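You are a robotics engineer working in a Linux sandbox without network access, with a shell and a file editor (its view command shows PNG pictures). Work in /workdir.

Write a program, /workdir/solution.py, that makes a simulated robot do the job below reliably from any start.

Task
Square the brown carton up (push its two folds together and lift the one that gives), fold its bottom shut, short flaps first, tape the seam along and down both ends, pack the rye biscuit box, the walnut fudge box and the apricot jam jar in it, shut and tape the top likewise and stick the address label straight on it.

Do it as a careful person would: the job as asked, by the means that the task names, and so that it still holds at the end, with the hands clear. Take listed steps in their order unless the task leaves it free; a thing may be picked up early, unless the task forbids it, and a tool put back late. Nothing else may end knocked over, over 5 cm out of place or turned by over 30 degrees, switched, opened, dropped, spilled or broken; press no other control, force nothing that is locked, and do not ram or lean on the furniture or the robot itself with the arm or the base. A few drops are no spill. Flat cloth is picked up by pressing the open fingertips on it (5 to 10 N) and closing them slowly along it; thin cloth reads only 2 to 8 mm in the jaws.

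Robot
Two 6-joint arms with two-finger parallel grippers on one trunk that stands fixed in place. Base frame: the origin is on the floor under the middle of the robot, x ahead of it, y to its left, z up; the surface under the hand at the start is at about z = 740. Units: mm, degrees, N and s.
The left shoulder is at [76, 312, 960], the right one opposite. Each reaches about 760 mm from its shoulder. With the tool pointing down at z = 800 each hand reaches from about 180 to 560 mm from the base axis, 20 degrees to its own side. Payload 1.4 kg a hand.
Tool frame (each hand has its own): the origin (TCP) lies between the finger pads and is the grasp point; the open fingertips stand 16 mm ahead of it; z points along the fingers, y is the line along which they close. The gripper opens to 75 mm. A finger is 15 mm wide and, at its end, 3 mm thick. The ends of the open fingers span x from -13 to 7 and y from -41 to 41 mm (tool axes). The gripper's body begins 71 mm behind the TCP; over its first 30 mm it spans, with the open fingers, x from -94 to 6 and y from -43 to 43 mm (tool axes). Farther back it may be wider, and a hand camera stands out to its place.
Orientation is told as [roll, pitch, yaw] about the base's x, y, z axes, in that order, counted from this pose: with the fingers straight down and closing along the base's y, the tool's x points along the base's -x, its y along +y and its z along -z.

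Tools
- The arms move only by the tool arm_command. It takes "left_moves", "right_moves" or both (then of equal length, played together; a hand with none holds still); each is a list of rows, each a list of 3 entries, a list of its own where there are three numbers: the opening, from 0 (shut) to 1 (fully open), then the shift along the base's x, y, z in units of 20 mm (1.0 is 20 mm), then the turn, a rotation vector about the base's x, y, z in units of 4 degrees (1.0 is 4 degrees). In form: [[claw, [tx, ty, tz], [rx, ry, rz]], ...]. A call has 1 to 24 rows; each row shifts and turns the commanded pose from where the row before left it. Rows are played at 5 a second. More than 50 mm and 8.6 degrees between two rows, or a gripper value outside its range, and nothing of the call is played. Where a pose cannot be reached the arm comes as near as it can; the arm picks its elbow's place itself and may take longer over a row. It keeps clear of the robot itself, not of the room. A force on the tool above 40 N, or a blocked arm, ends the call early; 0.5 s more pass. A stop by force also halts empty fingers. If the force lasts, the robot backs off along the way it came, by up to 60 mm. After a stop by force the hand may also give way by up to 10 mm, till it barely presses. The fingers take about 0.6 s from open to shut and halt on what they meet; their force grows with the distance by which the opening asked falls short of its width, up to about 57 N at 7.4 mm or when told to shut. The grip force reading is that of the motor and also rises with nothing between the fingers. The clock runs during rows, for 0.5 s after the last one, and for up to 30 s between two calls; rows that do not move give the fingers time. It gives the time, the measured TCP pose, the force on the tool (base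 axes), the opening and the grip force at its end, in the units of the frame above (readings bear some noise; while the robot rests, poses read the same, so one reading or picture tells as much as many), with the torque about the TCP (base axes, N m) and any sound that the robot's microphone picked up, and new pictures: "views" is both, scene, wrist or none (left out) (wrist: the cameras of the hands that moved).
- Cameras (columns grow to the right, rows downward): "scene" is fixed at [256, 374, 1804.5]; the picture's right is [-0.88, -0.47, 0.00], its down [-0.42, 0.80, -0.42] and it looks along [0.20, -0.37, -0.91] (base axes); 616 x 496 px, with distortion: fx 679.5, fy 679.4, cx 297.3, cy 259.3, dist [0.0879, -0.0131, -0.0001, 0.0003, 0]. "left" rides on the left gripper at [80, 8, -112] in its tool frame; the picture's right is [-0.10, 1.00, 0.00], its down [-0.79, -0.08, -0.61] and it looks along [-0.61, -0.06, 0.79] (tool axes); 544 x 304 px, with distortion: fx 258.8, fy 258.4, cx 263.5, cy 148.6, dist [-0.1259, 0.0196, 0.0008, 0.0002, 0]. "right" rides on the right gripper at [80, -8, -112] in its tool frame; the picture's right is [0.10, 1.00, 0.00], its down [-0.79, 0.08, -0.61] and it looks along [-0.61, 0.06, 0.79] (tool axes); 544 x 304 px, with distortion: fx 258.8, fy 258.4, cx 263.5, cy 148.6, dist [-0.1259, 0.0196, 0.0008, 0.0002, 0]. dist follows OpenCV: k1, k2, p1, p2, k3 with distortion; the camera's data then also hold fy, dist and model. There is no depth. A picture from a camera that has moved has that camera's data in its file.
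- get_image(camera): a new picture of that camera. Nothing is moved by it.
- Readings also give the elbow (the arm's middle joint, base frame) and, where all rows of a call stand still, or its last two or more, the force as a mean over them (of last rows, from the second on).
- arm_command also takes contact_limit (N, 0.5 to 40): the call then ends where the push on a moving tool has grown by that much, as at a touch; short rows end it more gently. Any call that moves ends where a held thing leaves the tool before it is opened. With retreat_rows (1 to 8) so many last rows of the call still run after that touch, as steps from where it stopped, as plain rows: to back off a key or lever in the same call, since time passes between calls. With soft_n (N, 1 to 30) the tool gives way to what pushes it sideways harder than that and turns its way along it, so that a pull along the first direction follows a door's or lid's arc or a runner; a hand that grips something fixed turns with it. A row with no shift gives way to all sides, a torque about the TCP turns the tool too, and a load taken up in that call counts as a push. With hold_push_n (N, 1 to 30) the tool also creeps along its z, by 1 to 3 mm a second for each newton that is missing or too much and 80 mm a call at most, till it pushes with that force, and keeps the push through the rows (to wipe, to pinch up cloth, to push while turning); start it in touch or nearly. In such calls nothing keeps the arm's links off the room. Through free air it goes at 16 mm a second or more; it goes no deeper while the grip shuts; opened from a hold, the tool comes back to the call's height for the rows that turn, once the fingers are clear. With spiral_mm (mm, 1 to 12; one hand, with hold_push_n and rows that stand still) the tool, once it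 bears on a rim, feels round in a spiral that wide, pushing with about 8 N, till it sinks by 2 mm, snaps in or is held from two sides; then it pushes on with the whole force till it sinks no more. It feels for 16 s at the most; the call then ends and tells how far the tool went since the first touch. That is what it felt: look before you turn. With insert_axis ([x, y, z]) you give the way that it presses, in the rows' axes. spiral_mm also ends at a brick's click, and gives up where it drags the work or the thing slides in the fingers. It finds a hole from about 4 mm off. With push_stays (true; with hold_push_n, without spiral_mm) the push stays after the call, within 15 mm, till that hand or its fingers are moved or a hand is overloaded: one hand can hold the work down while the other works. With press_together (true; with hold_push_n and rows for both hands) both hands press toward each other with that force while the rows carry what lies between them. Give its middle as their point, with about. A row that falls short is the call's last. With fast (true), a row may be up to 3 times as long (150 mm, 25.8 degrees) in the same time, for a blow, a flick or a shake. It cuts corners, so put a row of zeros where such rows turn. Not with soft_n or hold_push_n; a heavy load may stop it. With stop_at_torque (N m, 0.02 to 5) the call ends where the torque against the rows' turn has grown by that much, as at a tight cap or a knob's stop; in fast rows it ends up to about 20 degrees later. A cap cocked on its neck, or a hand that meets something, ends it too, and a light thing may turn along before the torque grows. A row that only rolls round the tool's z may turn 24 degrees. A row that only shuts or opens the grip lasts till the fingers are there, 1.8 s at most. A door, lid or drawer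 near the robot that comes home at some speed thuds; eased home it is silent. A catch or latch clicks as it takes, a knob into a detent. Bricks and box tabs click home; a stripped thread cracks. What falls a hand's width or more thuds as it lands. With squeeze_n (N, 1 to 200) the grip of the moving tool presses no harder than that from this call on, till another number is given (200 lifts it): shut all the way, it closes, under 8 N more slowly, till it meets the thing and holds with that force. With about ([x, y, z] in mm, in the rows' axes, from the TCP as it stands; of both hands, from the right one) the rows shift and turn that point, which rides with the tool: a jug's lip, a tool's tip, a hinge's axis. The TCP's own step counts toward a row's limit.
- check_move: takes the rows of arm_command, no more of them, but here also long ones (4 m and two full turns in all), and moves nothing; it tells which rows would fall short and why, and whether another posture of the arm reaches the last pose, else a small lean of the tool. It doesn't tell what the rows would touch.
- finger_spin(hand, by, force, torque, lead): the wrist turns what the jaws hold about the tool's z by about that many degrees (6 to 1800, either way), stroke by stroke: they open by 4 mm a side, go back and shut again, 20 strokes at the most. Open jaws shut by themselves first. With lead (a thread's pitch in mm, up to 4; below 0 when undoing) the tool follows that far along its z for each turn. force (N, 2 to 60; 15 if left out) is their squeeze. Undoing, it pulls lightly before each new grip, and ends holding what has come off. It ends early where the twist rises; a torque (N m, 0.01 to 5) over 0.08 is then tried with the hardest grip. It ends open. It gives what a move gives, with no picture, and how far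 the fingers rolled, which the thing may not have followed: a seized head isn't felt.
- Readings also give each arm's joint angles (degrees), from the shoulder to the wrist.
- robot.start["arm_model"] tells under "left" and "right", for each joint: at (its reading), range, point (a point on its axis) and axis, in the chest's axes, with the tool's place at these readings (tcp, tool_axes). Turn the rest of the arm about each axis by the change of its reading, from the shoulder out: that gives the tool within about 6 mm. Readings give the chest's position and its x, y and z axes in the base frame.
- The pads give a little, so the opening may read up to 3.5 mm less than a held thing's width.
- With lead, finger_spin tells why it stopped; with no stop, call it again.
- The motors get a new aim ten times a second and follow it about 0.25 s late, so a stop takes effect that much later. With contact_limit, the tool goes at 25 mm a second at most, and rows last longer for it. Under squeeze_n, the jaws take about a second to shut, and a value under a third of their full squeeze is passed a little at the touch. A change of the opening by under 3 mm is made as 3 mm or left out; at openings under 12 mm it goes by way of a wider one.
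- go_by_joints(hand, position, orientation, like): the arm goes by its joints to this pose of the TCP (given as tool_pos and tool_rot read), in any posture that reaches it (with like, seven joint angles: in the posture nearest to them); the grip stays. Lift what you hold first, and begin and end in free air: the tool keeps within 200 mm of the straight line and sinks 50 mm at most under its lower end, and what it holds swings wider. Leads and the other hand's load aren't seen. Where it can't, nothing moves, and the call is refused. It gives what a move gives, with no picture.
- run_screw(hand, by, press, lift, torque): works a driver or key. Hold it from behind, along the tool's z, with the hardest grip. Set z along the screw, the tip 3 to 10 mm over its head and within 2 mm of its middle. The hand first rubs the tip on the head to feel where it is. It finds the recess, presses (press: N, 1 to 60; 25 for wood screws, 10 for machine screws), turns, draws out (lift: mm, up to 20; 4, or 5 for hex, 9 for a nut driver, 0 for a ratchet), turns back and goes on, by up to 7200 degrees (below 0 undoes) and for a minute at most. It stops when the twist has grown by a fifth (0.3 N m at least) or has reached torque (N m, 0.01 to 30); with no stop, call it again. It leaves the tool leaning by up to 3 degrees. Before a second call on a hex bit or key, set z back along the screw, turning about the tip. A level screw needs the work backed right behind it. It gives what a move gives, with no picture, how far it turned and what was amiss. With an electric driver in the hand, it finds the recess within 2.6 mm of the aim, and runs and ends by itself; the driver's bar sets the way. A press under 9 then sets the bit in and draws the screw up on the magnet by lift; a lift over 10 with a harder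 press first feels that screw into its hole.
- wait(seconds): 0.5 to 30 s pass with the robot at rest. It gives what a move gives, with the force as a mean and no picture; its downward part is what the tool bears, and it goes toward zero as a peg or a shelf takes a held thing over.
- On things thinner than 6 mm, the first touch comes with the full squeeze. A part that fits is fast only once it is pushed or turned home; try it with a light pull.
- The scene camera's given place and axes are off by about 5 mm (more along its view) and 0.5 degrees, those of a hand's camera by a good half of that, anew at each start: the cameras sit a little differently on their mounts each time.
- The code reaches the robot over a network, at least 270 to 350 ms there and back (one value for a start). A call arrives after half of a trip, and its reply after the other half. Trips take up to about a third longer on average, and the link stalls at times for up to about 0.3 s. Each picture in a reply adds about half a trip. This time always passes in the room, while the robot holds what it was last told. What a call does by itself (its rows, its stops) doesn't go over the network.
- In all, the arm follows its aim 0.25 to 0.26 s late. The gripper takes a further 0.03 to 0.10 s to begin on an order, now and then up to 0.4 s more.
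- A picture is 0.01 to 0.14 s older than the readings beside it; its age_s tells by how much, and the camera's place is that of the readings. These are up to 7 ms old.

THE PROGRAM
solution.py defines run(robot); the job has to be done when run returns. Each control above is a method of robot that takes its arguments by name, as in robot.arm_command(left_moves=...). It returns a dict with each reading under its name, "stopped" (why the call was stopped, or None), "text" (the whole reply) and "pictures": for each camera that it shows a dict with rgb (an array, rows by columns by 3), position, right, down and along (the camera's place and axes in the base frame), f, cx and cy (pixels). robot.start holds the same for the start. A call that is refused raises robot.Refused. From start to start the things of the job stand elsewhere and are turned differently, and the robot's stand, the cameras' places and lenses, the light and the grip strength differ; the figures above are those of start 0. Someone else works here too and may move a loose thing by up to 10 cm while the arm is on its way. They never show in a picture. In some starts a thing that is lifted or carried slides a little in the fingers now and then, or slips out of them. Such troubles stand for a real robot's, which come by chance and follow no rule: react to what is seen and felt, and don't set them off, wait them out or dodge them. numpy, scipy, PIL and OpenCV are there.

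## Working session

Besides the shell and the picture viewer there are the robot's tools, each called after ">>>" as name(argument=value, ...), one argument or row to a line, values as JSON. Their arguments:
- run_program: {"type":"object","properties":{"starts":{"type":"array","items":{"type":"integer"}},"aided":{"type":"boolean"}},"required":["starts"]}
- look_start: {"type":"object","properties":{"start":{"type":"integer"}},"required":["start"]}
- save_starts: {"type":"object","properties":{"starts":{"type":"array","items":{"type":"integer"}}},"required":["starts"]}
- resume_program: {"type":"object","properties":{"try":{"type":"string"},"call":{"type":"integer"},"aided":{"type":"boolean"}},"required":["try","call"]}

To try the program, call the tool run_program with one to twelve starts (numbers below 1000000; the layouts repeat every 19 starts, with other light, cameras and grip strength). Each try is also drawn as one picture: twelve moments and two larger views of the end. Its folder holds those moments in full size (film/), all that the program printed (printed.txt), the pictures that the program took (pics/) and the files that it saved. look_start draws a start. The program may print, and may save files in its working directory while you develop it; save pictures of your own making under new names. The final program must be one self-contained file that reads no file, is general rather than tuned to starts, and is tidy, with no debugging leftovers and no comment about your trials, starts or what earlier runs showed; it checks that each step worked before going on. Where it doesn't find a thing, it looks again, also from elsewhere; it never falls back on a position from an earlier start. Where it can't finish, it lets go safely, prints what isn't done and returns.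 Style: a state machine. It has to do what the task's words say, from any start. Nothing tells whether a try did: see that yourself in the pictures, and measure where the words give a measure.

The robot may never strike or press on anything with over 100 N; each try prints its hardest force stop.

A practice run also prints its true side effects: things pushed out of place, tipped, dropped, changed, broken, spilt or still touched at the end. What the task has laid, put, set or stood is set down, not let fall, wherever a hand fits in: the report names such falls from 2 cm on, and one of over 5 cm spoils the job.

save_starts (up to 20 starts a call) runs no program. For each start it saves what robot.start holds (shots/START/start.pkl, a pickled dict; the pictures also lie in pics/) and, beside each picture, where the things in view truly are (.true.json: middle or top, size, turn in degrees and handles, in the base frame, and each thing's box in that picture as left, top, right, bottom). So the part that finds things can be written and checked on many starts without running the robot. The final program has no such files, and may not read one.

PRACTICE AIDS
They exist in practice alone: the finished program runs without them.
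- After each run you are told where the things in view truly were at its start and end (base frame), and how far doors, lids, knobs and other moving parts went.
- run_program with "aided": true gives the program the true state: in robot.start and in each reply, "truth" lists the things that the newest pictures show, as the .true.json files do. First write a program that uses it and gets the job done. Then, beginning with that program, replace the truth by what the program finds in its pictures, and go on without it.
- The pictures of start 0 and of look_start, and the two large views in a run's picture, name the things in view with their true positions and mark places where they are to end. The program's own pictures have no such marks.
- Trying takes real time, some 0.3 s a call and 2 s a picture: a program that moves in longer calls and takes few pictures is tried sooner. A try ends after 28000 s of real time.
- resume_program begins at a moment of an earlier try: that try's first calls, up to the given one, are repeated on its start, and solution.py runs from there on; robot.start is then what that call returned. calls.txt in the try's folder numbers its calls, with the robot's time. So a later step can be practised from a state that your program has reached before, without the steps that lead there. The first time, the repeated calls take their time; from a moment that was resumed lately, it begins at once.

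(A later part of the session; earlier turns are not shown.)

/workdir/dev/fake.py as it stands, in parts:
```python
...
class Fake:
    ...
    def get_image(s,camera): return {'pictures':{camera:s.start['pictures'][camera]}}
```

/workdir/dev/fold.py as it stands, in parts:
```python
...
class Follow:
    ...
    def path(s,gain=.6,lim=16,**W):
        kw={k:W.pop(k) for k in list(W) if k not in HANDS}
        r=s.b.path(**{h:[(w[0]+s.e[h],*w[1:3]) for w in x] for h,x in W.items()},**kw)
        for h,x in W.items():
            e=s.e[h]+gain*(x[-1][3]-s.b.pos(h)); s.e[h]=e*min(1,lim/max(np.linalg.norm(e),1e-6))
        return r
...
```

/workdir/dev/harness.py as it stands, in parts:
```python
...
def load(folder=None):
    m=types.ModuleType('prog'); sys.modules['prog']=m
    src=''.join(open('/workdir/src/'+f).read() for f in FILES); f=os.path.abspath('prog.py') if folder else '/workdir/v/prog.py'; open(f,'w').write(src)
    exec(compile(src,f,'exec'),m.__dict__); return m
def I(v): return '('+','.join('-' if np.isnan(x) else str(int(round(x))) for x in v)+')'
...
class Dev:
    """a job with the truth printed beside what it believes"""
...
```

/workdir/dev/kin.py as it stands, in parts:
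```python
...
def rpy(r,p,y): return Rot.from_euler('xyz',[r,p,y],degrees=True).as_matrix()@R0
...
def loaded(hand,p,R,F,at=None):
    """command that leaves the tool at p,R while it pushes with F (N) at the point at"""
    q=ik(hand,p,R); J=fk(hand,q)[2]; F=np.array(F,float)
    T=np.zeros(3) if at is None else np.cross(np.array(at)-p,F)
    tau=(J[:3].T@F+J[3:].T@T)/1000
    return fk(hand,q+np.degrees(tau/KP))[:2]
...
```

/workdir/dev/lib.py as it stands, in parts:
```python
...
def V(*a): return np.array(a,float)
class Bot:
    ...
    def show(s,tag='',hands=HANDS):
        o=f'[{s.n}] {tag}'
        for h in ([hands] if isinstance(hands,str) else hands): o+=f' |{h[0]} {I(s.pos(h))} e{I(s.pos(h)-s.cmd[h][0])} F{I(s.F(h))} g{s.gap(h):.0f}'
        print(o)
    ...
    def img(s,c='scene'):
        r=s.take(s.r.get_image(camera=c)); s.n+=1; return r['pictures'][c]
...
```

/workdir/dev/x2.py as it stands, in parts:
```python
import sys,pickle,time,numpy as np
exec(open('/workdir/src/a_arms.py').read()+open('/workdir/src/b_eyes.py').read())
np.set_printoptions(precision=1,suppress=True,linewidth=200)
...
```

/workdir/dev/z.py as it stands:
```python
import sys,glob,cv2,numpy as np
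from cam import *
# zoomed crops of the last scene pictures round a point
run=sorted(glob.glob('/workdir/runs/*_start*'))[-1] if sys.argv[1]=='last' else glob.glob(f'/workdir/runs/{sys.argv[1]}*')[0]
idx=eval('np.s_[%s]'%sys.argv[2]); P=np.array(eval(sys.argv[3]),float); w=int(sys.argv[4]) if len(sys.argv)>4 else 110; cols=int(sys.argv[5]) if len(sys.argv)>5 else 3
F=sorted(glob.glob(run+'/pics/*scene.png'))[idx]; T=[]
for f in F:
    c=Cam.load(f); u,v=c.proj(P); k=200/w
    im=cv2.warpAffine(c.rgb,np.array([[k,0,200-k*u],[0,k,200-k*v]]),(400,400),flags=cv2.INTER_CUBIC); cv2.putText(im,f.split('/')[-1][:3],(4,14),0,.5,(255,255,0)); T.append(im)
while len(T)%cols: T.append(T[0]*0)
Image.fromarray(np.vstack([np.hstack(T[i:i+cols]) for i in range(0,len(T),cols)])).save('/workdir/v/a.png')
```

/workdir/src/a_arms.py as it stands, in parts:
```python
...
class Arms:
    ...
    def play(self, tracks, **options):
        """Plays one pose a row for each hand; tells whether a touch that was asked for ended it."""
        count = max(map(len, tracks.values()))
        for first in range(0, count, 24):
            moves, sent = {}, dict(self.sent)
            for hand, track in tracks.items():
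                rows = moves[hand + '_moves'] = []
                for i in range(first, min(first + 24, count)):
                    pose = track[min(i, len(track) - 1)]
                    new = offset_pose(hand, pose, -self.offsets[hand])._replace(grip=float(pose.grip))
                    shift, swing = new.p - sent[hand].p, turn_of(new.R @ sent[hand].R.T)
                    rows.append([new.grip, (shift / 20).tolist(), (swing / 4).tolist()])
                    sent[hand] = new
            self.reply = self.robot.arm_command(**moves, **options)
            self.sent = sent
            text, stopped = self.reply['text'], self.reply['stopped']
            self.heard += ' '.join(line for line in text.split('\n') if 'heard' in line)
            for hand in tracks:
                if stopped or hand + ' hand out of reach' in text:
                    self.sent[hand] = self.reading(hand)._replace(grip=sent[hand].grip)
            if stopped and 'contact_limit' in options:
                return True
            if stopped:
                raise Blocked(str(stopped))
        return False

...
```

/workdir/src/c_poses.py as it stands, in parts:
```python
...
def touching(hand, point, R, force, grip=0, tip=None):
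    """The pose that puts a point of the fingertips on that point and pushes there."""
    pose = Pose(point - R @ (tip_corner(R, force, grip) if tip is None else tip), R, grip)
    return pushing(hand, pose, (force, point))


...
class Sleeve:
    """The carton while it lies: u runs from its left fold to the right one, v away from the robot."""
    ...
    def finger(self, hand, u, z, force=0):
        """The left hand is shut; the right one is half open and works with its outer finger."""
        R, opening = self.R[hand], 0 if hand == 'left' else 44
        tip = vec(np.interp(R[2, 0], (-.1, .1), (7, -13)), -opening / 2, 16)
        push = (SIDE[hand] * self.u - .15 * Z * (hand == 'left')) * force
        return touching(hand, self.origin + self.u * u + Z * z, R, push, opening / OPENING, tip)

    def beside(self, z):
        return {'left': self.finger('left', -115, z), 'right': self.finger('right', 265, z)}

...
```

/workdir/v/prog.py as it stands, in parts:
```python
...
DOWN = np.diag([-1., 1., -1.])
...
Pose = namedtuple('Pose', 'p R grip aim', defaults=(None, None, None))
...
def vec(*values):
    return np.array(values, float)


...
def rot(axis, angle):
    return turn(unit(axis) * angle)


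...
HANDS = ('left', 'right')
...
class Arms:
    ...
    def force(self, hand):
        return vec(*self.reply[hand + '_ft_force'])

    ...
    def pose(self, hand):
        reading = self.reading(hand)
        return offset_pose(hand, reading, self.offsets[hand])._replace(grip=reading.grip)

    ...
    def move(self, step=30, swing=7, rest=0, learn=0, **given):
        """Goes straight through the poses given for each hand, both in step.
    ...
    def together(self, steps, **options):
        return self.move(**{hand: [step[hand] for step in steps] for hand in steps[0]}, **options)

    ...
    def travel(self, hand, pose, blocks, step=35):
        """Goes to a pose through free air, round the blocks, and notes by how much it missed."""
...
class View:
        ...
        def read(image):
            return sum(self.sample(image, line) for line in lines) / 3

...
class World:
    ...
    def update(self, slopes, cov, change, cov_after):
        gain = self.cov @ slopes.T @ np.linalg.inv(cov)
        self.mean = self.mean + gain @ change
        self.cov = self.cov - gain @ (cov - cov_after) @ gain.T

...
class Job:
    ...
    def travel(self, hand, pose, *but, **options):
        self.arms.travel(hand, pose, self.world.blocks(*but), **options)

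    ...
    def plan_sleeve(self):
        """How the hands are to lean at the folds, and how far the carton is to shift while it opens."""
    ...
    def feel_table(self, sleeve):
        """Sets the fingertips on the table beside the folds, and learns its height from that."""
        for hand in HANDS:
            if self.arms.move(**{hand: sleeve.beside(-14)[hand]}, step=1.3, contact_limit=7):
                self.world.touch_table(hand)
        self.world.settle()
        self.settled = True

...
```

View /workdir/v/a.png

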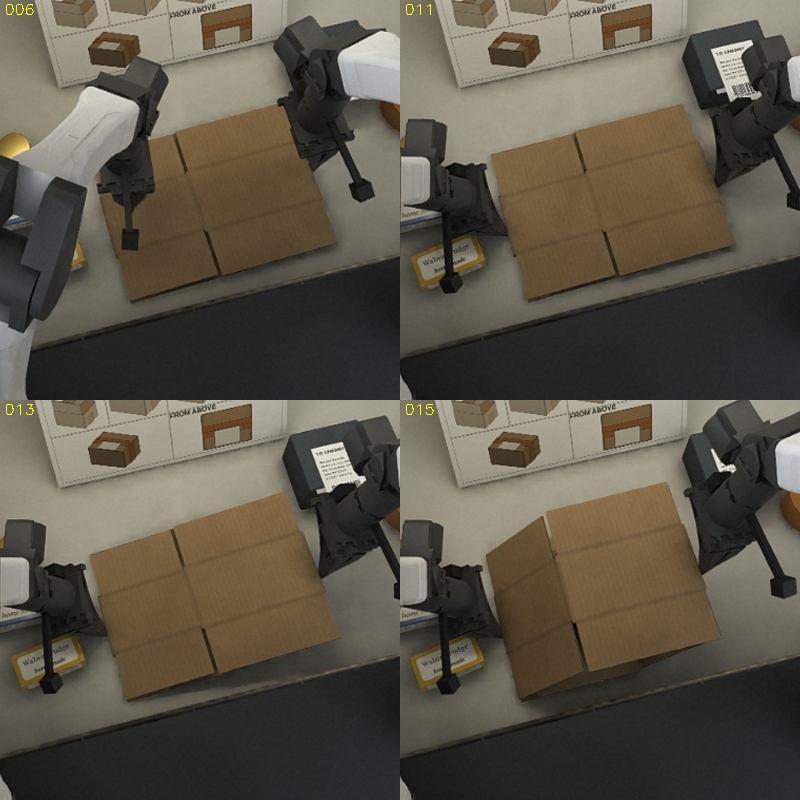

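```bash
cd /workdir; cat > /workdir/dev/sq.py <<'E'
from harness import *
def go(robot,variants,resume=('090_start17',37)):
    D=Dev(robot,resume); j=D.j; P=D.P; A=j.arms; W=j.world; globals().update({k:getattr(P,k) for k in 'X Y Z vec cos sin touching rot DOWN Sleeve HANDS Blocked'.split()})
    st,shift=j.plan_sleeve(); s=Sleeve(*W['flat carton'],*st)
    for h,p in s.beside(45).items(): j.travel(h,p)
    A.together([s.beside(14)],step=15,learn=.8); j.feel_table(s)
    def truth(): D.r.get_image(camera='scene'); c=D.r.T['brown carton']; return vec(*c['centre'][:2],c['yaw'])
    off=W['flat carton']-truth()
    for name,roll,op,zl,dz,steps in variants:
        s=Sleeve(*(truth()+off),*st); R=rot(s.v,roll-24)@s.R['right']
        def sq(z,f,up=0):
            u=np.sqrt(354**2-z**2)-102
            return {'left':s.finger('left',-102+.15*f+min(f,0),zl+up,max(f,0)),'right':touching('right',s.origin+s.u*(u-.15*f-min(f,0))+Z*(z+dz+up),R,-s.u*max(f,0),op/75,vec(7,-op/2,16))}
        try:
            A.together([sq(0,-12,30)],step=15); A.together([sq(0,-12,1),sq(0,0),sq(0,10)],step=7,swing=3); o=name
            for z,f in steps:
                A.together([sq(z,f)],step=7,swing=3); D.r.get_image(camera='scene'); T=D.r.T; p=A.pose('right'); tip=p.p+p.R@vec(7,-op/2,16)-s.origin
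                o+=f" |{z},{f}: t{T['brown carton']['tilt']} w{T['left wall']['now']:.0f} F{A.force('left')@s.u:.0f},{A.force('right')@s.u:.0f} {I([tip@s.u,tip[2]])}"
                if T['left wall']['now']>6 or z>30 and T['brown carton']['tilt']<2: break
        except Blocked: o+=' BLOCKED'
        print(o)
        if T['left wall']['now']>6: break
        A.move(left=P.Pose(A.pose('left').p-s.u*25,None),right=P.Pose(A.pose('right').p+s.u*40+Z*10,None),step=10); A.together([sq(0,-25,130),sq(0,-25,40)],step=25)
E
cat > /workdir/solution.py <<'E'
import sys; sys.path.insert(0,'/workdir/dev')
from sq import *
def run(robot):
    S=((40,10),(80,10),(100,12),(120,14),(140,16),(160,16),(180,16))
    go(robot,(('A',24,44,1,2,S),('B',24,0,0,3,S),('C',0,0,0,2,S),('D',24,0,0,8,S)))
E
```

```text
(no output)
```

>>> resume_program(
  try="090_start17",
  call=37,
  aided=true,
)

```text
start 17: the program ran to its end; ended at 192 s after 46 calls; force stops 0; side effects: none; picture: runs/094_start17/film.png
truly, at the start (base frame, mm): rye biscuit box middle [431.0, 424.0, 760.0], turned -55.0 degrees; brown carton inside top [365.0, 142.0, 818.0], turned -121.0 degrees; walnut fudge box middle [281.0, 378.0, 758.0], turned 2.0 degrees; apricot jam jar middle [532.0, 348.0, 765.0], turned -98.0 degrees; address label middle [481.0, -161.0, 815.0], turned -89.0 degrees; red tape gun middle [418.0, -348.0, 769.0], turned -13.0 degrees; brown carton left bottom flap middle [343.0, 184.0, 748.0], turned to 0.0 degrees (shut 90.0, open 0.0); brown carton front bottom flap middle [327.0, 165.0, 742.0], turned to 0.0 degrees (shut 90.0, open 0.0); brown carton left wall middle [418.0, 139.0, 748.0], turned to 2.0 degrees (shut 90.0, open 0.0); label feeder middle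 [512.0, -160.0, 777.0], turned -89.0 degrees; brown carton back bottom flap middle [250.0, 36.0, 751.0], turned to 0.0 degrees (shut 90.0, open 0.0); brown carton right top flap middle [390.0, -77.0, 744.0], turned to -0.0 degrees (shut 90.0, open 0.0); brown carton right bottom flap middle [240.0, 12.0, 744.0], turned to -0.0 degrees (shut 90.0, open 0.0); brown carton left top flap middle [493.0, 95.0, 748.0], turned to 0.0 degrees (shut 90.0, open 0.0); brown carton back wall middle [328.0, -11.0, 751.0], turned to 178.0 degrees (shut 90.0, open 0.0); brown carton back top flap middle [407.0, -58.0, 751.0], turned to 0.0 degrees (shut 90.0, open 0.0)
truly, at the end (base frame, mm): brown carton middle [376.0, 37.0, 742.0], turned -114.0 degrees; rye biscuit box middle [431.0, 424.0, 760.0], turned -55.0 degrees; brown carton inside top [333.0, 56.0, 818.0], turned -114.0 degrees; walnut fudge box middle [281.0, 378.0, 758.0], turned 2.0 degrees; apricot jam jar middle [532.0, 348.0, 765.0], turned -98.0 degrees; address label middle [481.0, -161.0, 815.0], turned -89.0 degrees; brown carton left wall middle [386.0, 60.0, 748.0], turned to 2.0 degrees (shut 90.0, open 0.0); brown carton left bottom flap middle [306.0, 95.0, 748.0], turned to 0.3 degrees (shut 90.0, open 0.0); brown carton right wall middle [305.0, -123.0, 744.0], turned to 2.0 degrees (shut 90.0, open 0.0); brown carton front bottom flap middle [293.0, 74.0, 742.0], turned to 0.0 degrees (shut 90.0, open 0.0); brown carton left top flap middle [466.0, 24.0, 748.0], turned to -0.3 degrees (shut 90.0, open 0.0); brown carton back wall middle [315.0, -100.0, 751.0], turned to 178.0 degrees (shut 90.0, open 0.0); brown carton right bottom flap middle [225.0, -88.0, 744.0], turned to -0.0 degrees (shut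 90.0, open 0.0); brown carton back bottom flap middle [232.0, -63.0, 751.0], turned to -0.1 degrees (shut 90.0, open 0.0); brown carton front top flap middle [460.0, 0.0, 742.0], turned to 0.6 degrees (shut 90.0, open 0.0); brown carton back top flap middle [399.0, -137.0, 751.0], turned to 0.2 degrees (shut 90.0, open 0.0)
truly, parts that move: brown carton left bottom flap turns from 90 (shut) to 0 (open) degrees: 0 at the start, 0 to 0.3 on the way, 0.3 at the end; brown carton front bottom flap turns from 90 (shut) to 0 (open) degrees: 0 at the start, -0.3 to 0 on the way, 0 at the end; brown carton left wall turns from 90 (shut) to 0 (open) degrees: 2 at the start, 2 to 2.1 on the way, 2 at the end; brown carton back bottom flap turns from 90 (shut) to 0 (open) degrees: 0 at the start, -0.1 to 0 on the way, -0.1 at the end; brown carton right top flap turns from 90 (shut) to 0 (open) degrees: -0 at the start, -0.4 to 0.3 on the way, 0.2 at the end; brown carton right bottom flap turns from 90 (shut) to 0 (open) degrees: -0 at the start, -0.6 to -0 on the way, -0 at the end; brown carton left top flap turns from 90 (shut) to 0 (open) degrees: 0 at the start, -0.4 to 0 on the way, -0.3 at the end; brown carton back wall turns from 90 (shut) to 0 (open) degrees: 178 at the start, 177.9 to 178 on the way, 178 at the end
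   [41] ['stopped in row 15 (left hand): the force on the tool changed by as much as was asked; the commanded pose now l']
   [42] ['stopped in row 14 (right hand): the force on the tool changed by as much as was asked; the commanded pose now ']
A |40,10: t5 w2 F-7,10 (248,40) |80,10: t11 w2 F-8,11 (242,80) |100,12: t15 w2 F-10,12 (236,101) |120,14: t28 w2 F-2,3 (196,130) |140,16: t34 w2 F-1,2 (178,156) |160,16: t37 w2 F-0,1 (166,176) |180,16: t43 w2 F1,3 (153,198)
   [62] ['left hand out of reach, approached as far as the arm can: row 5 (row 5: joint 4 at its end (1 is at the should']
B |40,10: t0 w2 F1,-0 (222,139)
C |40,10: t0 w2 F-1,0 (214,130)
D |40,10: t0 w2 F-1,0 (226,143)
```

```bash
cd /workdir; cat runs/094*/log.txt | sed -n 5,24p;  cd dev; python z.py 094 1:10 "[360,50,790]" 190 3
```

```text
42 square t124 |r (247,-88,767) e(0,0,0) F(1,0,1) g44 
45 square t127 |l (441,235,781) e(-1,0,-2) F(-1,0,-1) g0 |r (265,-95,790) e(0,0,-2) F(0,1,-2) g44 
46 square t130 |l (425,210,760) e(6,7,-3) F(0,5,2) g0 |r (268,-87,766) e(-29,-25,-8) F(-3,-19,19) g45 
47 square t132 |l (429,215,756) e(10,12,-7) F(2,8,3) g0 |r (275,-81,800) e(-22,-20,-13) F(-5,-9,-3) g45 
49 square t135 |l (429,215,756) e(10,13,-7) F(2,8,4) g0 |r (278,-75,840) e(-21,-20,-13) F(-5,-10,-1) g45 
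51 square t137 |l (429,215,756) e(13,17,-9) F(4,9,3) g0 |r (281,-70,861) e(-25,-23,-15) F(-6,-10,0) g45 
53 square t139 |l (420,203,761) e(7,8,-7) F(0,2,-1) g0 |r (308,-43,893) e(-5,-6,-6) F(0,-3,0) g44 
55 square t141 |l (415,198,763) e(5,7,-7) F(-3,3,-2) g0 |r (319,-30,920) e(-2,-3,-3) F(0,-2,-1) g44 
57 square t143 |l (414,197,766) e(4,6,-5) F(-3,2,0) g0 |r (325,-21,939) e(0,-2,-2) F(0,-1,-1) g44 
59 square t145 |l (412,193,769) e(2,2,-2) F(-3,0,1) g0 |r (331,-10,961) e(1,-1,0) F(-3,-2,-1) g44 
61 square t148 |l (426,212,769) e(1,-2,2) F(-5,-1,0) g0 |r (313,-44,968) e(3,-1,-3) F(3,2,-1) g44 
62 square t150 |l (455,242,867) e(0,0,0) F(5,0,0) g0 |r (258,-108,892) e(1,0,91) F(-1,1,1) g44 
64 square t152 |l (426,200,789) e(-9,3,8) F(1,1,2) g0 |r (257,-154,873) e(2,-1,89) F(-1,1,2) g0 
65 square t156 |l (406,168,767) e(-9,3,5) F(-4,0,0) g0 |r (284,-126,852) e(0,-3,88) F(-1,-1,0) g0 
66 square t158 |l (406,168,767) e(-8,3,5) F(-2,0,1) g0 |r (285,-123,890) e(1,-1,87) F(0,0,-2) g0 
68 square t161 |l (409,188,772) e(-8,0,7) F(-2,0,1) g0 |r (265,-158,986) e(0,0,87) F(0,1,-1) g0 
69 square t164 |l (433,209,798) e(-10,0,7) F(-4,0,1) g0 |r (249,-166,884) e(1,1,90) F(0,0,1) g0 
71 square t166 |l (406,187,786) e(-11,4,4) F(4,0,-2) g0 |r (259,-172,874) e(2,0,90) F(-4,0,0) g0 
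72 square t170 |l (388,153,766) e(-11,2,4) F(4,1,-2) g0 |r (289,-133,845) e(1,0,89) F(-1,0,-1) g0 
73 square t172 |l (388,153,766) e(-10,2,4) F(0,1,0) g0 |r (289,-132,883) e(1,-2,87) F(0,0,-1) g0 
```

View /workdir/v/a.png

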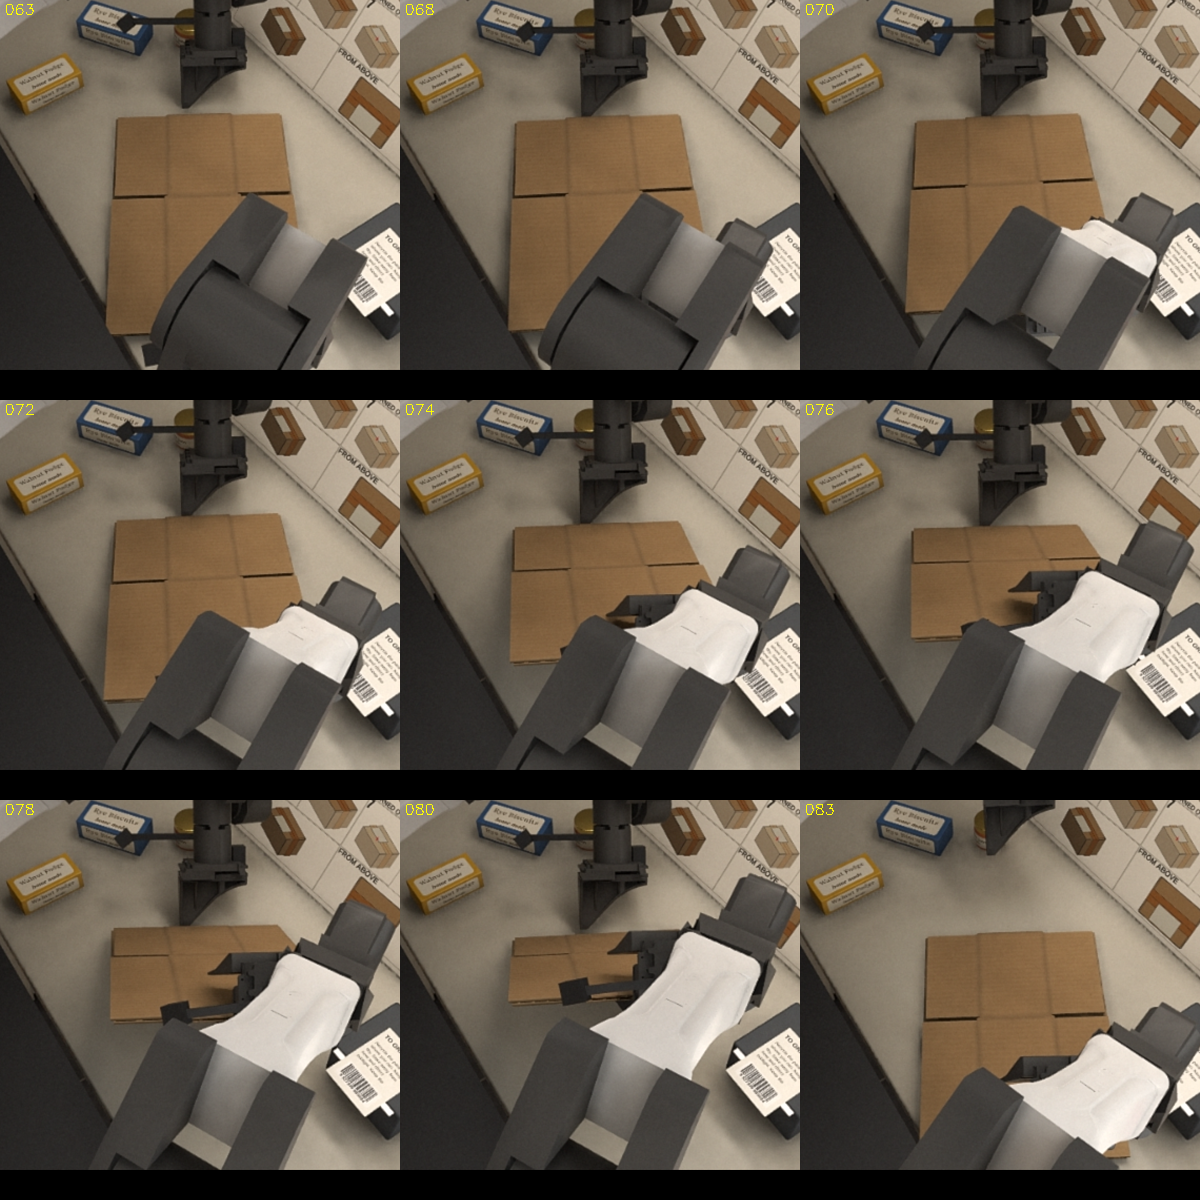

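```bash
cd /workdir; python - <<'E'
s=open('src/a_arms.py').read()
s=s.replace("if stopped or hand + ' hand out of reach' in text:","if stopped or 'hand out of reach' in text:")
open('src/a_arms.py','w').write(s)
s=open('dev/sq.py').read()
s=s.replace("A.together([sq(0,-25,130),sq(0,-25,40)],step=25)","A.together([sq(0,-25,40)],step=25)")
open('dev/sq.py','w').write(s)
E
grep -h "out of reach" runs/0[0-8]*/log.jsonl | head -2 | grep -o "[a-z]* hand out of reach[^\"]*" | cut -c1-420 | head -2
cat > /workdir/solution.py <<'E'
import sys; sys.path.insert(0,'/workdir/dev')
from sq import *
def run(robot):
    S=((20,12),(50,12),(80,10),(100,12),(120,16),(130,19))
    go(robot,(('B',24,0,0,3,S),('D',24,0,0,9,S),('C',5,0,0,2,S),('E',0,44,0,3,S)))
E
```

```text
(no output)
```

>>> resume_program(
  try="090_start17",
  call=37,
  aided=true,
)

```text
start 17: the program ran to its end; ended at 208 s after 66 calls; force stops 0; side effects: none; picture: runs/095_start17/film.png
truly, at the start (base frame, mm): rye biscuit box middle [431.0, 424.0, 760.0], turned -55.0 degrees; brown carton inside top [365.0, 142.0, 818.0], turned -121.0 degrees; walnut fudge box middle [281.0, 378.0, 758.0], turned 2.0 degrees; apricot jam jar middle [532.0, 348.0, 765.0], turned -98.0 degrees; address label middle [481.0, -161.0, 815.0], turned -89.0 degrees; red tape gun middle [418.0, -348.0, 769.0], turned -13.0 degrees; brown carton left bottom flap middle [343.0, 184.0, 748.0], turned to 0.0 degrees (shut 90.0, open 0.0); brown carton front bottom flap middle [327.0, 165.0, 742.0], turned to 0.0 degrees (shut 90.0, open 0.0); brown carton left wall middle [418.0, 139.0, 748.0], turned to 2.0 degrees (shut 90.0, open 0.0); label feeder middle [512.0, -160.0, 777.0], turned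 -89.0 degrees; brown carton back bottom flap middle [250.0, 36.0, 751.0], turned to 0.0 degrees (shut 90.0, open 0.0); brown carton right top flap middle [390.0, -77.0, 744.0], turned to -0.0 degrees (shut 90.0, open 0.0); brown carton right bottom flap middle [240.0, 12.0, 744.0], turned to -0.0 degrees (shut 90.0, open 0.0); brown carton left top flap middle [493.0, 95.0, 748.0], turned to 0.0 degrees (shut 90.0, open 0.0); brown carton back wall middle [328.0, -11.0, 751.0], turned to 178.0 degrees (shut 90.0, open 0.0); brown carton back top flap middle [407.0, -58.0, 751.0], turned to 0.0 degrees (shut 90.0, open 0.0)
truly, at the end (base frame, mm): brown carton middle [381.0, 91.0, 742.0], turned -108.0 degrees; rye biscuit box middle [431.0, 424.0, 760.0], turned -55.0 degrees; brown carton inside top [336.0, 106.0, 818.0], turned -108.0 degrees; walnut fudge box middle [281.0, 378.0, 758.0], turned 2.0 degrees; apricot jam jar middle [532.0, 348.0, 765.0], turned -98.0 degrees; address label middle [481.0, -161.0, 815.0], turned -89.0 degrees; brown carton back wall middle [334.0, -51.0, 751.0], turned to 178.0 degrees (shut 90.0, open 0.0); brown carton right bottom flap middle [244.0, -48.0, 745.0], turned to 1.0 degrees (shut 90.0, open 0.0); brown carton back bottom flap middle [248.0, -23.0, 751.0], turned to -0.7 degrees (shut 90.0, open 0.0); brown carton back top flap middle [421.0, -80.0, 754.0], turned to -5.0 degrees (shut 90.0, open 0.0); brown carton left wall middle [389.0, 115.0, 748.0], turned to 2.0 degrees (shut 90.0, open 0.0); brown carton left bottom flap middle [306.0, 142.0, 749.0], turned to -0.7 degrees (shut 90.0, open 0.0); brown carton left top flap middle [472.0, 88.0, 748.0], turned to -0.1 degrees (shut 90.0, open 0.0); brown carton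 front bottom flap middle [294.0, 120.0, 742.0], turned to 1.0 degrees (shut 90.0, open 0.0); brown carton front top flap middle [468.0, 63.0, 742.0], turned to 0.4 degrees (shut 90.0, open 0.0); label feeder middle [512.0, -160.0, 777.0], turned -89.0 degrees
truly, parts that move: brown carton left bottom flap turns from 90 (shut) to 0 (open) degrees: 0 at the start, -1.2 to 0.2 on the way, -0.7 at the end; brown carton front bottom flap turns from 90 (shut) to 0 (open) degrees: 0 at the start, 0 to 1.4 on the way, 1 at the end; brown carton left wall turns from 90 (shut) to 0 (open) degrees: 2 at the start, 2 to 4.6 on the way, 2 at the end; brown carton back bottom flap turns from 90 (shut) to 0 (open) degrees: 0 at the start, -1.8 to 0.4 on the way, -0.7 at the end; brown carton right top flap turns from 90 (shut) to 0 (open) degrees: -0 at the start, -0 to 1.1 on the way, 0.5 at the end; brown carton right bottom flap turns from 90 (shut) to 0 (open) degrees: -0 at the start, -0.1 to 2.2 on the way, 1 at the end; brown carton left top flap turns from 90 (shut) to 0 (open) degrees: 0 at the start, -0.4 to 0.2 on the way, -0.1 at the end; brown carton back wall turns from 90 (shut) to 0 (open) degrees: 178 at the start, 175.4 to 178 on the way, 178 at the end
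   [41] ['stopped in row 17 (left hand): the force on the tool changed by as much as was asked; the commanded pose now l']
   [42] ['stopped in row 13 (right hand): the force on the tool changed by as much as was asked; the commanded pose now ']
B |20,12: t2 w2 F-13,12 (252,20) |50,12: t7 w2 F-13,13 (249,50) |80,10: t11 w2 F-7,11 (243,79) |100,12: t15 w2 F-13,13 (237,101) |120,16: t20 w2 F-12,17 (227,126) |130,19: t22 w2 F-16,20 (222,137)
D |20,12: t3 w2 F-13,11 (245,28) |50,12: t8 w2 F-12,10 (242,58) |80,10: t13 w2 F-10,7 (236,90) |100,12: t17 w2 F-14,9 (229,113) |120,16: t21 w2 F-19,15 (222,133) |130,19: t23 w2 F-20,19 (216,146)
C |20,12: t2 w2 F-11,11 (250,21) |50,12: t7 w2 F-11,12 (246,50) |80,10: t12 w2 F-10,12 (241,80) |100,12: t16 w2 F-10,13 (235,101) |120,16: t20 w2 F-15,12 (227,124) |130,19: t22 w2 F-16,19 (222,135)
E |20,12: t1 w2 F-20,6 (229,21) |50,12: t0 w2 F1,0 (204,51)
```

```bash
cd /workdir; grep -n "def loaded" -A8 dev/lib.py | cut -c1-200; grep -n "class Bot" -A16 dev/lib.py | cut -c1-220; cat > /workdir/solution.py <<'E'
import sys; sys.path.insert(0,'/workdir/dev')
from lib import *
def run(robot):
    b=Bot(robot); b.verb=25; Y0=11-25; x=344-15
    RL=rpy(-33,0,0); RR=rpy(24,0,0)
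    tip=lambda t,R: t-R@V(0,0,16)+V(0,Y0,0)
    z={'left':741,'right':742}
    def pose(f,th):
        t=np.radians(th)
        a=V(x,127-f*.15,z['left']+1); c=V(x,-77-150*np.cos(t)+f*.15,z['right']+2+150*np.sin(t)-max(0,th-20)*.2)
        return loaded('left',tip(a,RL),RL,V(0,-f,-f*.15),a+V(0,Y0,0)),loaded('right',tip(c,RR),RR,V(0,f,0),c+V(0,Y0,0))
    p=pose(6,22); b.cmd['left']=list(p[0]); b.cmd['right']=list(p[1]); b.img('left'); b.img('right')
    for L in ((4,30),(3.5,38),(3,45),(2.7,50),(2.3,55),(2,60)):
        p=pose(*L); b.path(left=[p[0]],right=[p[1]],v=7,w=3); b.img(); b.show(L); c=b.T['brown carton']; print('    ',b.T['left wall']['now'],c['centre'],c['tilt'])
        if L[1] in (45,55): b.img('left'); b.img('right')
E
```

```text
9:class Bot:
10-    def __init__(s,robot):
11-        s.r=robot; s.last=robot.start; s.n=0; s.verb=70; s.strict=True; s.T={}; s.grip={}; s.cmd={}; s.pics={}
12-        s.take(robot.start)
13-        for h in HANDS: s.sync(h); s.grip[h]=1. if s.last[h+'_finger_gap']>70 else 0.
14-        s.S={}
15-        try: s.cmd,s.grip,s.S,T=pickle.load(open(s.key(),'rb')); s.T={**T,**s.T}; print('state restored')
16-        except Exception: pass
17-    def key(s): return '/workdir/st/%.1f_%s_%s.pkl'%(s.last['time_s'],I(s.pos('left')),I(s.pos('right')))
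18-    def keep(s): pickle.dump((s.cmd,s.grip,s.S,s.T),open(s.key(),'wb'))
19-    def take(s,r):
20-        if 'left_tool_pos' in r: s.last=r
21-        for t in r.get('truth') or []: s.T[t['name'].replace('brown carton ','')]=t
22-        s.fresh={t['name'].replace('brown carton ','') for t in r.get('truth') or []}
23-        s.pics.update(r.get('pictures') or {})
24-        return r
25-    def pos(s,h): return V(*s.last[h+'_tool_pos'])
```

>>> resume_program(
  try="012_start7",
  call=11,
  aided=true,
)

```text
start 7: the program ran to its end; ended at 33 s after 18 calls; force stops 0; side effects: parcel back is still touched; parcel left is still touched; parcel fudge is still touched; picture: runs/096_start7/film.png
truly, at the start (base frame, mm): brown carton middle [359.0, 25.0, 742.0], turned -90.0 degrees; rye biscuit box middle [400.0, 240.0, 760.0], turned -90.0 degrees; brown carton inside top [312.0, 25.0, 818.0], turned -90.0 degrees; walnut fudge box middle [305.0, 212.0, 758.0], turned -80.0 degrees; apricot jam jar middle [495.0, 230.0, 765.0], turned -90.0 degrees; address label middle [485.0, -320.0, 815.0], turned -90.0 degrees; brown carton back wall middle [359.0, -125.0, 751.0], turned to 178.0 degrees (shut 90.0, open 0.0); brown carton back bottom flap middle [268.0, -125.0, 751.0], turned to 0.0 degrees (shut 90.0, open 0.0); brown carton back top flap middle [451.0, -125.0, 751.0], turned to 0.0 degrees (shut 90.0, open 0.0); brown carton front bottom flap middle [268.0, 25.0, 742.0], turned to 0.0 degrees (shut 90.0, open 0.0); brown carton left wall middle [359.0, 50.0, 748.0], turned to 2.0 degrees (shut 90.0, open 0.0); brown carton left bottom flap middle [272.0, 50.0, 748.0], turned to 0.0 degrees (shut 90.0, open 0.0);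 brown carton left top flap middle [447.0, 50.0, 748.0], turned to 0.0 degrees (shut 90.0, open 0.0); brown carton front top flap middle [451.0, 25.0, 742.0], turned to 0.0 degrees (shut 90.0, open 0.0); label feeder middle [515.0, -320.0, 777.0], turned -90.0 degrees; red tape gun middle [386.0, -455.0, 769.0], turned 0.0 degrees
truly, at the end (base frame, mm): brown carton middle [347.0, 21.0, 743.0], turned -89.0 degrees; rye biscuit box middle [400.0, 240.0, 760.0], turned -90.0 degrees; brown carton inside top [300.0, 21.0, 820.0], turned -89.0 degrees; walnut fudge box middle [304.0, 214.0, 758.0], turned -80.0 degrees; apricot jam jar middle [495.0, 230.0, 765.0], turned -90.0 degrees; address label middle [485.0, -320.0, 815.0], turned -90.0 degrees; brown carton left wall middle [347.0, 75.0, 803.0], turned to 50.0 degrees (shut 90.0, open 0.0); brown carton right wall middle [349.0, -128.0, 802.0], turned to 50.0 degrees (shut 90.0, open 0.0); brown carton left bottom flap middle [259.0, 74.0, 804.0], turned to 0.0 degrees (shut 90.0, open 0.0); brown carton right bottom flap middle [262.0, -129.0, 803.0], turned to 0.0 degrees (shut 90.0, open 0.0); brown carton back wall middle [349.0, -74.0, 863.0], turned to 130.0 degrees (shut 90.0, open 0.0); brown carton back bottom flap middle [257.0, -75.0, 863.0], turned to 0.0 degrees (shut 90.0, open 0.0); brown carton left top flap middle [434.0, 76.0, 803.0], turned to 0.0 degrees (shut 90.0, open 0.0); brown carton front bottom flap middle [256.0, 20.0, 743.0], turned to 0.1 degrees (shut 90.0, open 0.0); brown carton right top flap middle [436.0, -127.0, 802.0], turned to -0.0 degrees (shut 90.0, open 0.0); brown carton front top flap middle [438.0, 22.0, 743.0], turned to 0.1 degrees (shut 90.0, open 0.0)
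truly, parts that move: brown carton back wall turns from 90 (shut) to 0 (open) degrees: 178 at the start, 130 to 178 on the way, 130 at the end; brown carton back bottom flap turns from 90 (shut) to 0 (open) degrees: 0 at the start, 0 to 0 on the way, 0 at the end; brown carton back top flap turns from 90 (shut) to 0 (open) degrees: 0 at the start, 0 to 0 on the way, 0 at the end; brown carton front bottom flap turns from 90 (shut) to 0 (open) degrees: 0 at the start, 0 to 0.1 on the way, 0.1 at the end; brown carton left wall turns from 90 (shut) to 0 (open) degrees: 2 at the start, 2 to 50 on the way, 50 at the end; brown carton left bottom flap turns from 90 (shut) to 0 (open) degrees: 0 at the start, 0 to 0 on the way, 0 at the end; brown carton left top flap turns from 90 (shut) to 0 (open) degrees: 0 at the start, 0 to 0 on the way, 0 at the end; brown carton front top flap turns from 90 (shut) to 0 (open) degrees: 0 at the start, 0 to 0.1 on the way, 0.1 at the end
[4] (4, 30) |l (330,119,757) e(0,5,-2) F(2,5,1) g0 |r (326,-233,829) e(-3,-14,-6) F(0,-6,-1) g0
     2.0 [345.0, 16.0, 760.0] 10
[6] (3.5, 38) |l (330,120,757) e(0,5,-2) F(3,6,3) g0 |r (326,-227,843) e(-3,-19,-7) F(0,-9,0) g0
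     2.0 [345.0, 18.0, 764.0] 13
[8] (3, 45) |l (330,121,757) e(-1,5,-2) F(2,7,5) g0 |r (324,-222,853) e(-5,-25,-9) F(0,-13,2) g0
     2.1 [345.0, 19.0, 766.0] 14
[12] (2.7, 50) |l (329,122,757) e(-1,5,-1) F(3,8,5) g0 |r (323,-218,860) e(-6,-30,-10) F(-1,-13,2) g0
     2.1 [344.0, 21.0, 768.0] 16
[14] (2.3, 55) |l (329,123,756) e(-1,5,-2) F(0,8,7) g0 |r (322,-214,867) e(-7,-35,-10) F(-1,-15,2) g0
     2.1 [344.0, 22.0, 770.0] 17
[18] (2, 60) |l (329,126,755) e(-1,8,-2) F(3,6,10) g0 |r (320,-201,873) e(-10,-33,-10) F(-1,-11,1) g0
     47.2 [347.0, 21.0, 744.0] 1
```

```bash
cd /workdir; python - <<'E'
import glob,cv2,numpy as np
L=[]
for h in ('left','right'):
    F=sorted(glob.glob(f'runs/096*/pics/*_{h}.png'))[-3:]; print(F)
    L.append(np.hstack([cv2.resize(cv2.imread(f)[120:280,190:350],None,fx=2.6,fy=2.6,interpolation=cv2.INTER_CUBIC) for f in F]))
cv2.imwrite('v/a.png',(255*(np.vstack(L)/255.)**.7).astype(np.uint8))
E
cd dev; python - <<'E'
import cv2,glob,numpy as np
f=sorted(glob.glob('/workdir/runs/088_start7/pics/*.png')); print(len(f))
E
```

```text
['runs/096_start7/pics/016_left.png', 'runs/096_start7/pics/024_left.png', 'runs/096_start7/pics/030_left.png']
['runs/096_start7/pics/017_right.png', 'runs/096_start7/pics/025_right.png', 'runs/096_start7/pics/031_right.png']
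16
```

View /workdir/v/a.png

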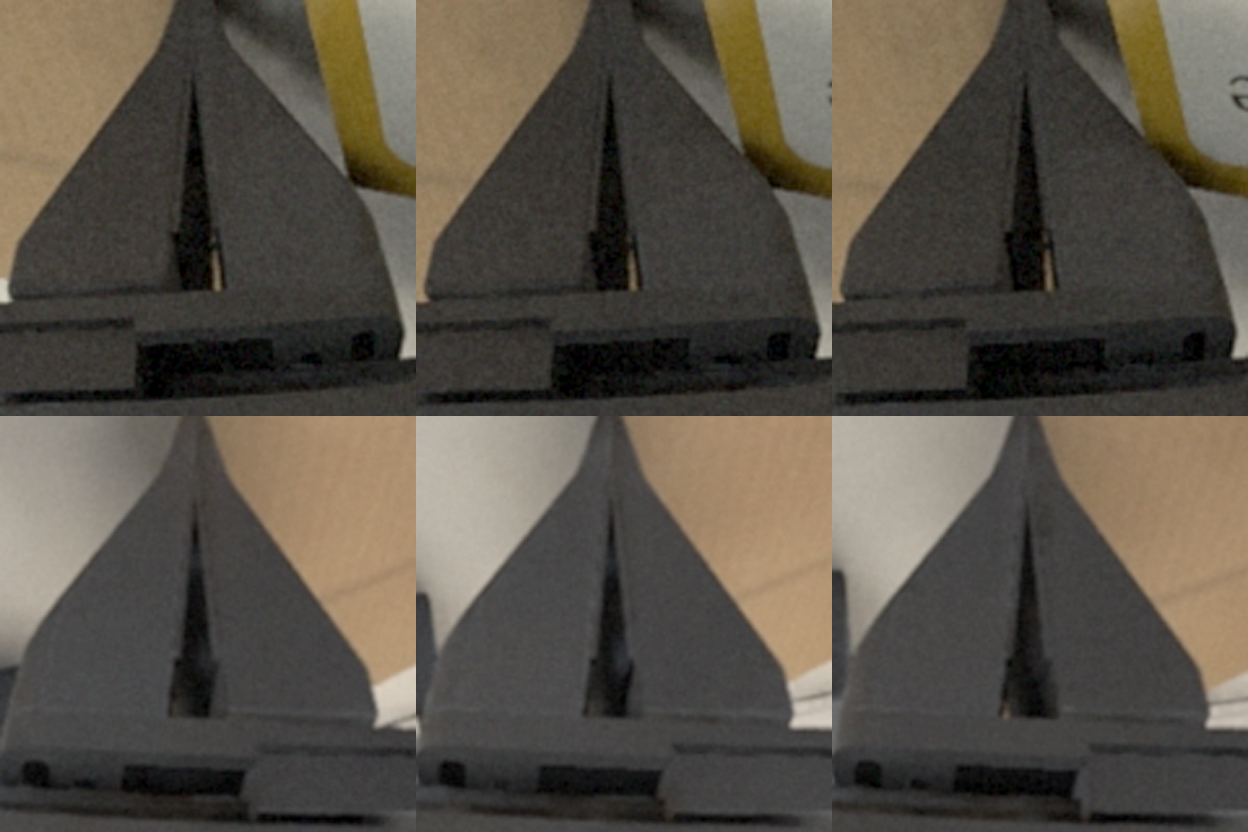

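```bash
cd /workdir; python - <<'E'
import json
for t in json.load(open('shots/7/pics/000_scene.true.json')) if 0 else []: pass
import glob
f=glob.glob('shots/7/**/*scene.true.json',recursive=True)[0]; d=json.load(open(f))
for t in (d if isinstance(d,list) else d.get('things',[])):
    if 'wall' in t['name'] or t['name'] in('brown carton','brown carton inside'): print({k:v for k,v in t.items() if k not in('box',)})
E
cat > /workdir/dev/sq.py <<'E'
from harness import *
def go(robot,variants,resume=('090_start17',37)):
    D=Dev(robot,resume); j=D.j; P=D.P; A=j.arms; W=j.world; globals().update({k:getattr(P,k) for k in 'X Y Z vec cos sin touching rot DOWN Sleeve HANDS Blocked'.split()})
    st,shift=j.plan_sleeve(); s=Sleeve(*W['flat carton'],*st)
    for h,p in s.beside(45).items(): j.travel(h,p)
    A.together([s.beside(14)],step=15,learn=.8); j.feel_table(s)
    def truth(): D.r.get_image(camera='scene'); c=D.r.T['brown carton']; return vec(*c['centre'][:2],c['yaw'])
    off=W['flat carton']-truth()
    for name,lean,zl,down,roll,op,dz,steps in variants:
        s=Sleeve(*(truth()+off),*st); R=rot(s.v,roll-24)@s.R['right']; L=rot(s.v,st[1]-lean)@s.R['left']
        def sq(z,f,up=0):
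            u=np.sqrt(354**2-z**2)-102; g=max(f,0)
            return {'left':touching('left',s.origin+s.u*(-102+.15*f+min(f,0))+Z*(zl+up),L,s.u*g-Z*down*(f>0),0,vec(-13,0,16)),'right':touching('right',s.origin+s.u*(u-.15*f-min(f,0))+Z*(z+dz+up),R,-s.u*g,op/75,vec(-13,-op/2,16))}
        try:
            A.together([sq(0,-12,30)],step=15); A.together([sq(0,-12,1),sq(0,0),sq(0,4),sq(0,8)],step=7,swing=3); o=name; w=2
            for z,f in steps:
                A.together([sq(z,f)],step=7,swing=3); D.r.get_image(camera='scene'); T=D.r.T; p=A.pose('right'); tip=p.p+p.R@vec(-13,-op/2,16)-s.origin; p=A.pose('left'); tl=p.p+p.R@vec(-13,0,16)-s.origin; w=T['left wall']['now']
                o+=f" |w{w:.1f} F{A.force('left')@s.u:.0f},{A.force('left')[2]:.0f},{A.force('right')@s.u:.0f} z{tl[2]:.1f},{tip[2]-z:.1f}"
                if w>3 or A.force('right')@s.u<f/3: break
        except Blocked: o+=' BLOCKED'
        print(o)
        A.together([sq(10,4),sq(10,0),sq(10,-20)],step=10); A.together([sq(0,-25,40)],step=25)
E
cat > /workdir/solution.py <<'E'
import sys; sys.path.insert(0,'/workdir/dev')
from sq import *
def run(robot):
    S=((14,10),(14,15),(14,20),(14,26))
    go(robot,(('B',33,1,10,24,0,3,S),('D',33,1,10,24,0,7.5,S),('C',33,1,10,12,0,2,S),('A',33,1,10,24,44,2,S),('V',12,1,10,12,0,2,S),('W',45,1,10,35,0,7,S)))
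E
```

```text
{'name': 'brown carton', 'centre': [359.0, 25.0, 742.0], 'size': [200.0, 106.0, 4.0], 'yaw': -90.0, 'tilt': 0, 'foot_top_z': [740.0, 743.0]}
{'name': 'brown carton inside', 'top': [312.0, 25.0, 818.0], 'size': [188.0, 138.0], 'yaw': -90.0}
{'name': 'brown carton back wall', 'centre': [359.0, -125.0, 751.0], 'moves': 'turns', 'axis': [-1.0, 0.0, 0.0], 'pivot': [360.0, -225.0, 749.0], 'now': 178.0, 'shut_open': [90.0, 0.0]}
{'name': 'brown carton left wall', 'centre': [359.0, 50.0, 748.0], 'moves': 'turns', 'axis': [-1.0, 0.0, 0.0], 'pivot': [359.0, -25.0, 749.0], 'now': 2.0, 'shut_open': [90.0, 0.0]}
```

>>> resume_program(
  try="090_start17",
  call=37,
  aided=true,
)

```text
start 17: the program ran to its end; ended at 212 s after 65 calls; force stops 1, the hardest at 42 N; side effects: parcel left is still touched; picture: runs/097_start17/film.png
truly, at the start (base frame, mm): rye biscuit box middle [431.0, 424.0, 760.0], turned -55.0 degrees; brown carton inside top [365.0, 142.0, 818.0], turned -121.0 degrees; walnut fudge box middle [281.0, 378.0, 758.0], turned 2.0 degrees; apricot jam jar middle [532.0, 348.0, 765.0], turned -98.0 degrees; address label middle [481.0, -161.0, 815.0], turned -89.0 degrees; red tape gun middle [418.0, -348.0, 769.0], turned -13.0 degrees; brown carton left bottom flap middle [343.0, 184.0, 748.0], turned to 0.0 degrees (shut 90.0, open 0.0); brown carton front bottom flap middle [327.0, 165.0, 742.0], turned to 0.0 degrees (shut 90.0, open 0.0); brown carton left wall middle [418.0, 139.0, 748.0], turned to 2.0 degrees (shut 90.0, open 0.0); label feeder middle [512.0, -160.0, 777.0], turned -89.0 degrees; brown carton back bottom flap middle [250.0, 36.0, 751.0], turned to 0.0 degrees (shut 90.0, open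 0.0); brown carton right top flap middle [390.0, -77.0, 744.0], turned to -0.0 degrees (shut 90.0, open 0.0); brown carton right bottom flap middle [240.0, 12.0, 744.0], turned to -0.0 degrees (shut 90.0, open 0.0); brown carton left top flap middle [493.0, 95.0, 748.0], turned to 0.0 degrees (shut 90.0, open 0.0); brown carton back wall middle [328.0, -11.0, 751.0], turned to 178.0 degrees (shut 90.0, open 0.0); brown carton back top flap middle [407.0, -58.0, 751.0], turned to 0.0 degrees (shut 90.0, open 0.0)
truly, at the end (base frame, mm): brown carton middle [441.0, 159.0, 742.0], turned -117.0 degrees; rye biscuit box middle [431.0, 424.0, 760.0], turned -55.0 degrees; brown carton inside top [399.0, 180.0, 818.0], turned -117.0 degrees; walnut fudge box middle [281.0, 378.0, 758.0], turned 2.0 degrees; apricot jam jar middle [558.0, 372.0, 765.0], turned -101.0 degrees; address label middle [481.0, -161.0, 815.0], turned -89.0 degrees; brown carton left wall middle [452.0, 181.0, 748.0], turned to 2.0 degrees (shut 90.0, open 0.0); brown carton left bottom flap middle [374.0, 221.0, 748.0], turned to 0.0 degrees (shut 90.0, open 0.0); brown carton left top flap middle [530.0, 142.0, 748.0], turned to 0.0 degrees (shut 90.0, open 0.0); brown carton front bottom flap middle [359.0, 200.0, 742.0], turned to 0.2 degrees (shut 90.0, open 0.0); brown carton right bottom flap middle [284.0, 42.0, 744.0], turned to -0.0 degrees (shut 90.0, open 0.0); brown carton right wall middle [362.0, 2.0, 744.0], turned to 2.0 degrees (shut 90.0, open 0.0); brown carton front top flap middle [522.0, 118.0, 742.0], turned to 0.0 degrees (shut 90.0, open 0.0); brown carton back bottom flap middle [292.0, 66.0, 751.0], turned to 0.1 degrees (shut 90.0, open 0.0); brown carton back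 wall middle [373.0, 25.0, 751.0], turned to 178.0 degrees (shut 90.0, open 0.0); brown carton back top flap middle [455.0, -16.0, 751.0], turned to 0.1 degrees (shut 90.0, open 0.0)
truly, parts that move: brown carton left bottom flap turns from 90 (shut) to 0 (open) degrees: 0 at the start, 0 to 0 on the way, 0 at the end; brown carton front bottom flap turns from 90 (shut) to 0 (open) degrees: 0 at the start, 0 to 0.2 on the way, 0.2 at the end; brown carton left wall turns from 90 (shut) to 0 (open) degrees: 2 at the start, 2 to 2.1 on the way, 2 at the end; brown carton back bottom flap turns from 90 (shut) to 0 (open) degrees: 0 at the start, 0 to 0.1 on the way, 0.1 at the end; brown carton right top flap turns from 90 (shut) to 0 (open) degrees: -0 at the start, -0 to -0 on the way, -0 at the end; brown carton right bottom flap turns from 90 (shut) to 0 (open) degrees: -0 at the start, -0 to -0 on the way, -0 at the end; brown carton left top flap turns from 90 (shut) to 0 (open) degrees: 0 at the start, 0 to 0 on the way, 0 at the end; brown carton back wall turns from 90 (shut) to 0 (open) degrees: 178 at the start, 178 to 178 on the way, 178 at the end
   [41] ['stopped in row 16 (left hand): the force on the tool changed by as much as was asked; the commanded pose now l']
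   [42] ['stopped in row 15 (right hand): the force on the tool changed by as much as was asked; the commanded pose now ']
B |w2.0 F-15,16,3 z-1.3,8.2
D |w2.0 F-15,16,-2 z-1.2,19.3
C |w2.0 F-15,17,6 z-1.6,3.8 |w2.0 F-20,19,13 z-1.7,5.5 |w2.0 F-21,16,18 z-1.1,6.6 |w2.0 F-24,15,22 z-1.0,7.1
A |w2.0 F-14,16,4 z-0.9,4.9 |w2.0 F-18,17,9 z-1.6,7.5 |w2.0 F-19,15,17 z-1.6,7.4 |w2.0 F-24,14,17 z-1.0,8.0
V |w2.0 F-10,13,7 z-1.6,3.1 |w2.0 F-16,12,8 z-1.6,4.0 |w2.0 F-20,12,15 z-2.3,6.1 |w2.0 F-22,11,21 z-2.5,7.4
   [98] ['left hand out of reach, approached as far as the arm can: row 5 (row 5: joint 4 at its end (1 is at the should']
   [99] ['left hand out of reach, approached as far as the arm can: row 2 (row 2: joint 4 at its end (1 is at the should']
   [100] ['stopped in row 6 (left hand): the force on the tool passed its limit at 42 N (the readings are from after the ']
W BLOCKED
   [101] ['left hand out of reach, approached as far as the arm can: row 8 (row 8: joint 4 at its end (1 is at the should']
   [102] ['left hand out of reach, approached as far as the arm can: row 1 (row 1: joint 4 at its end (1 is at the should']
```

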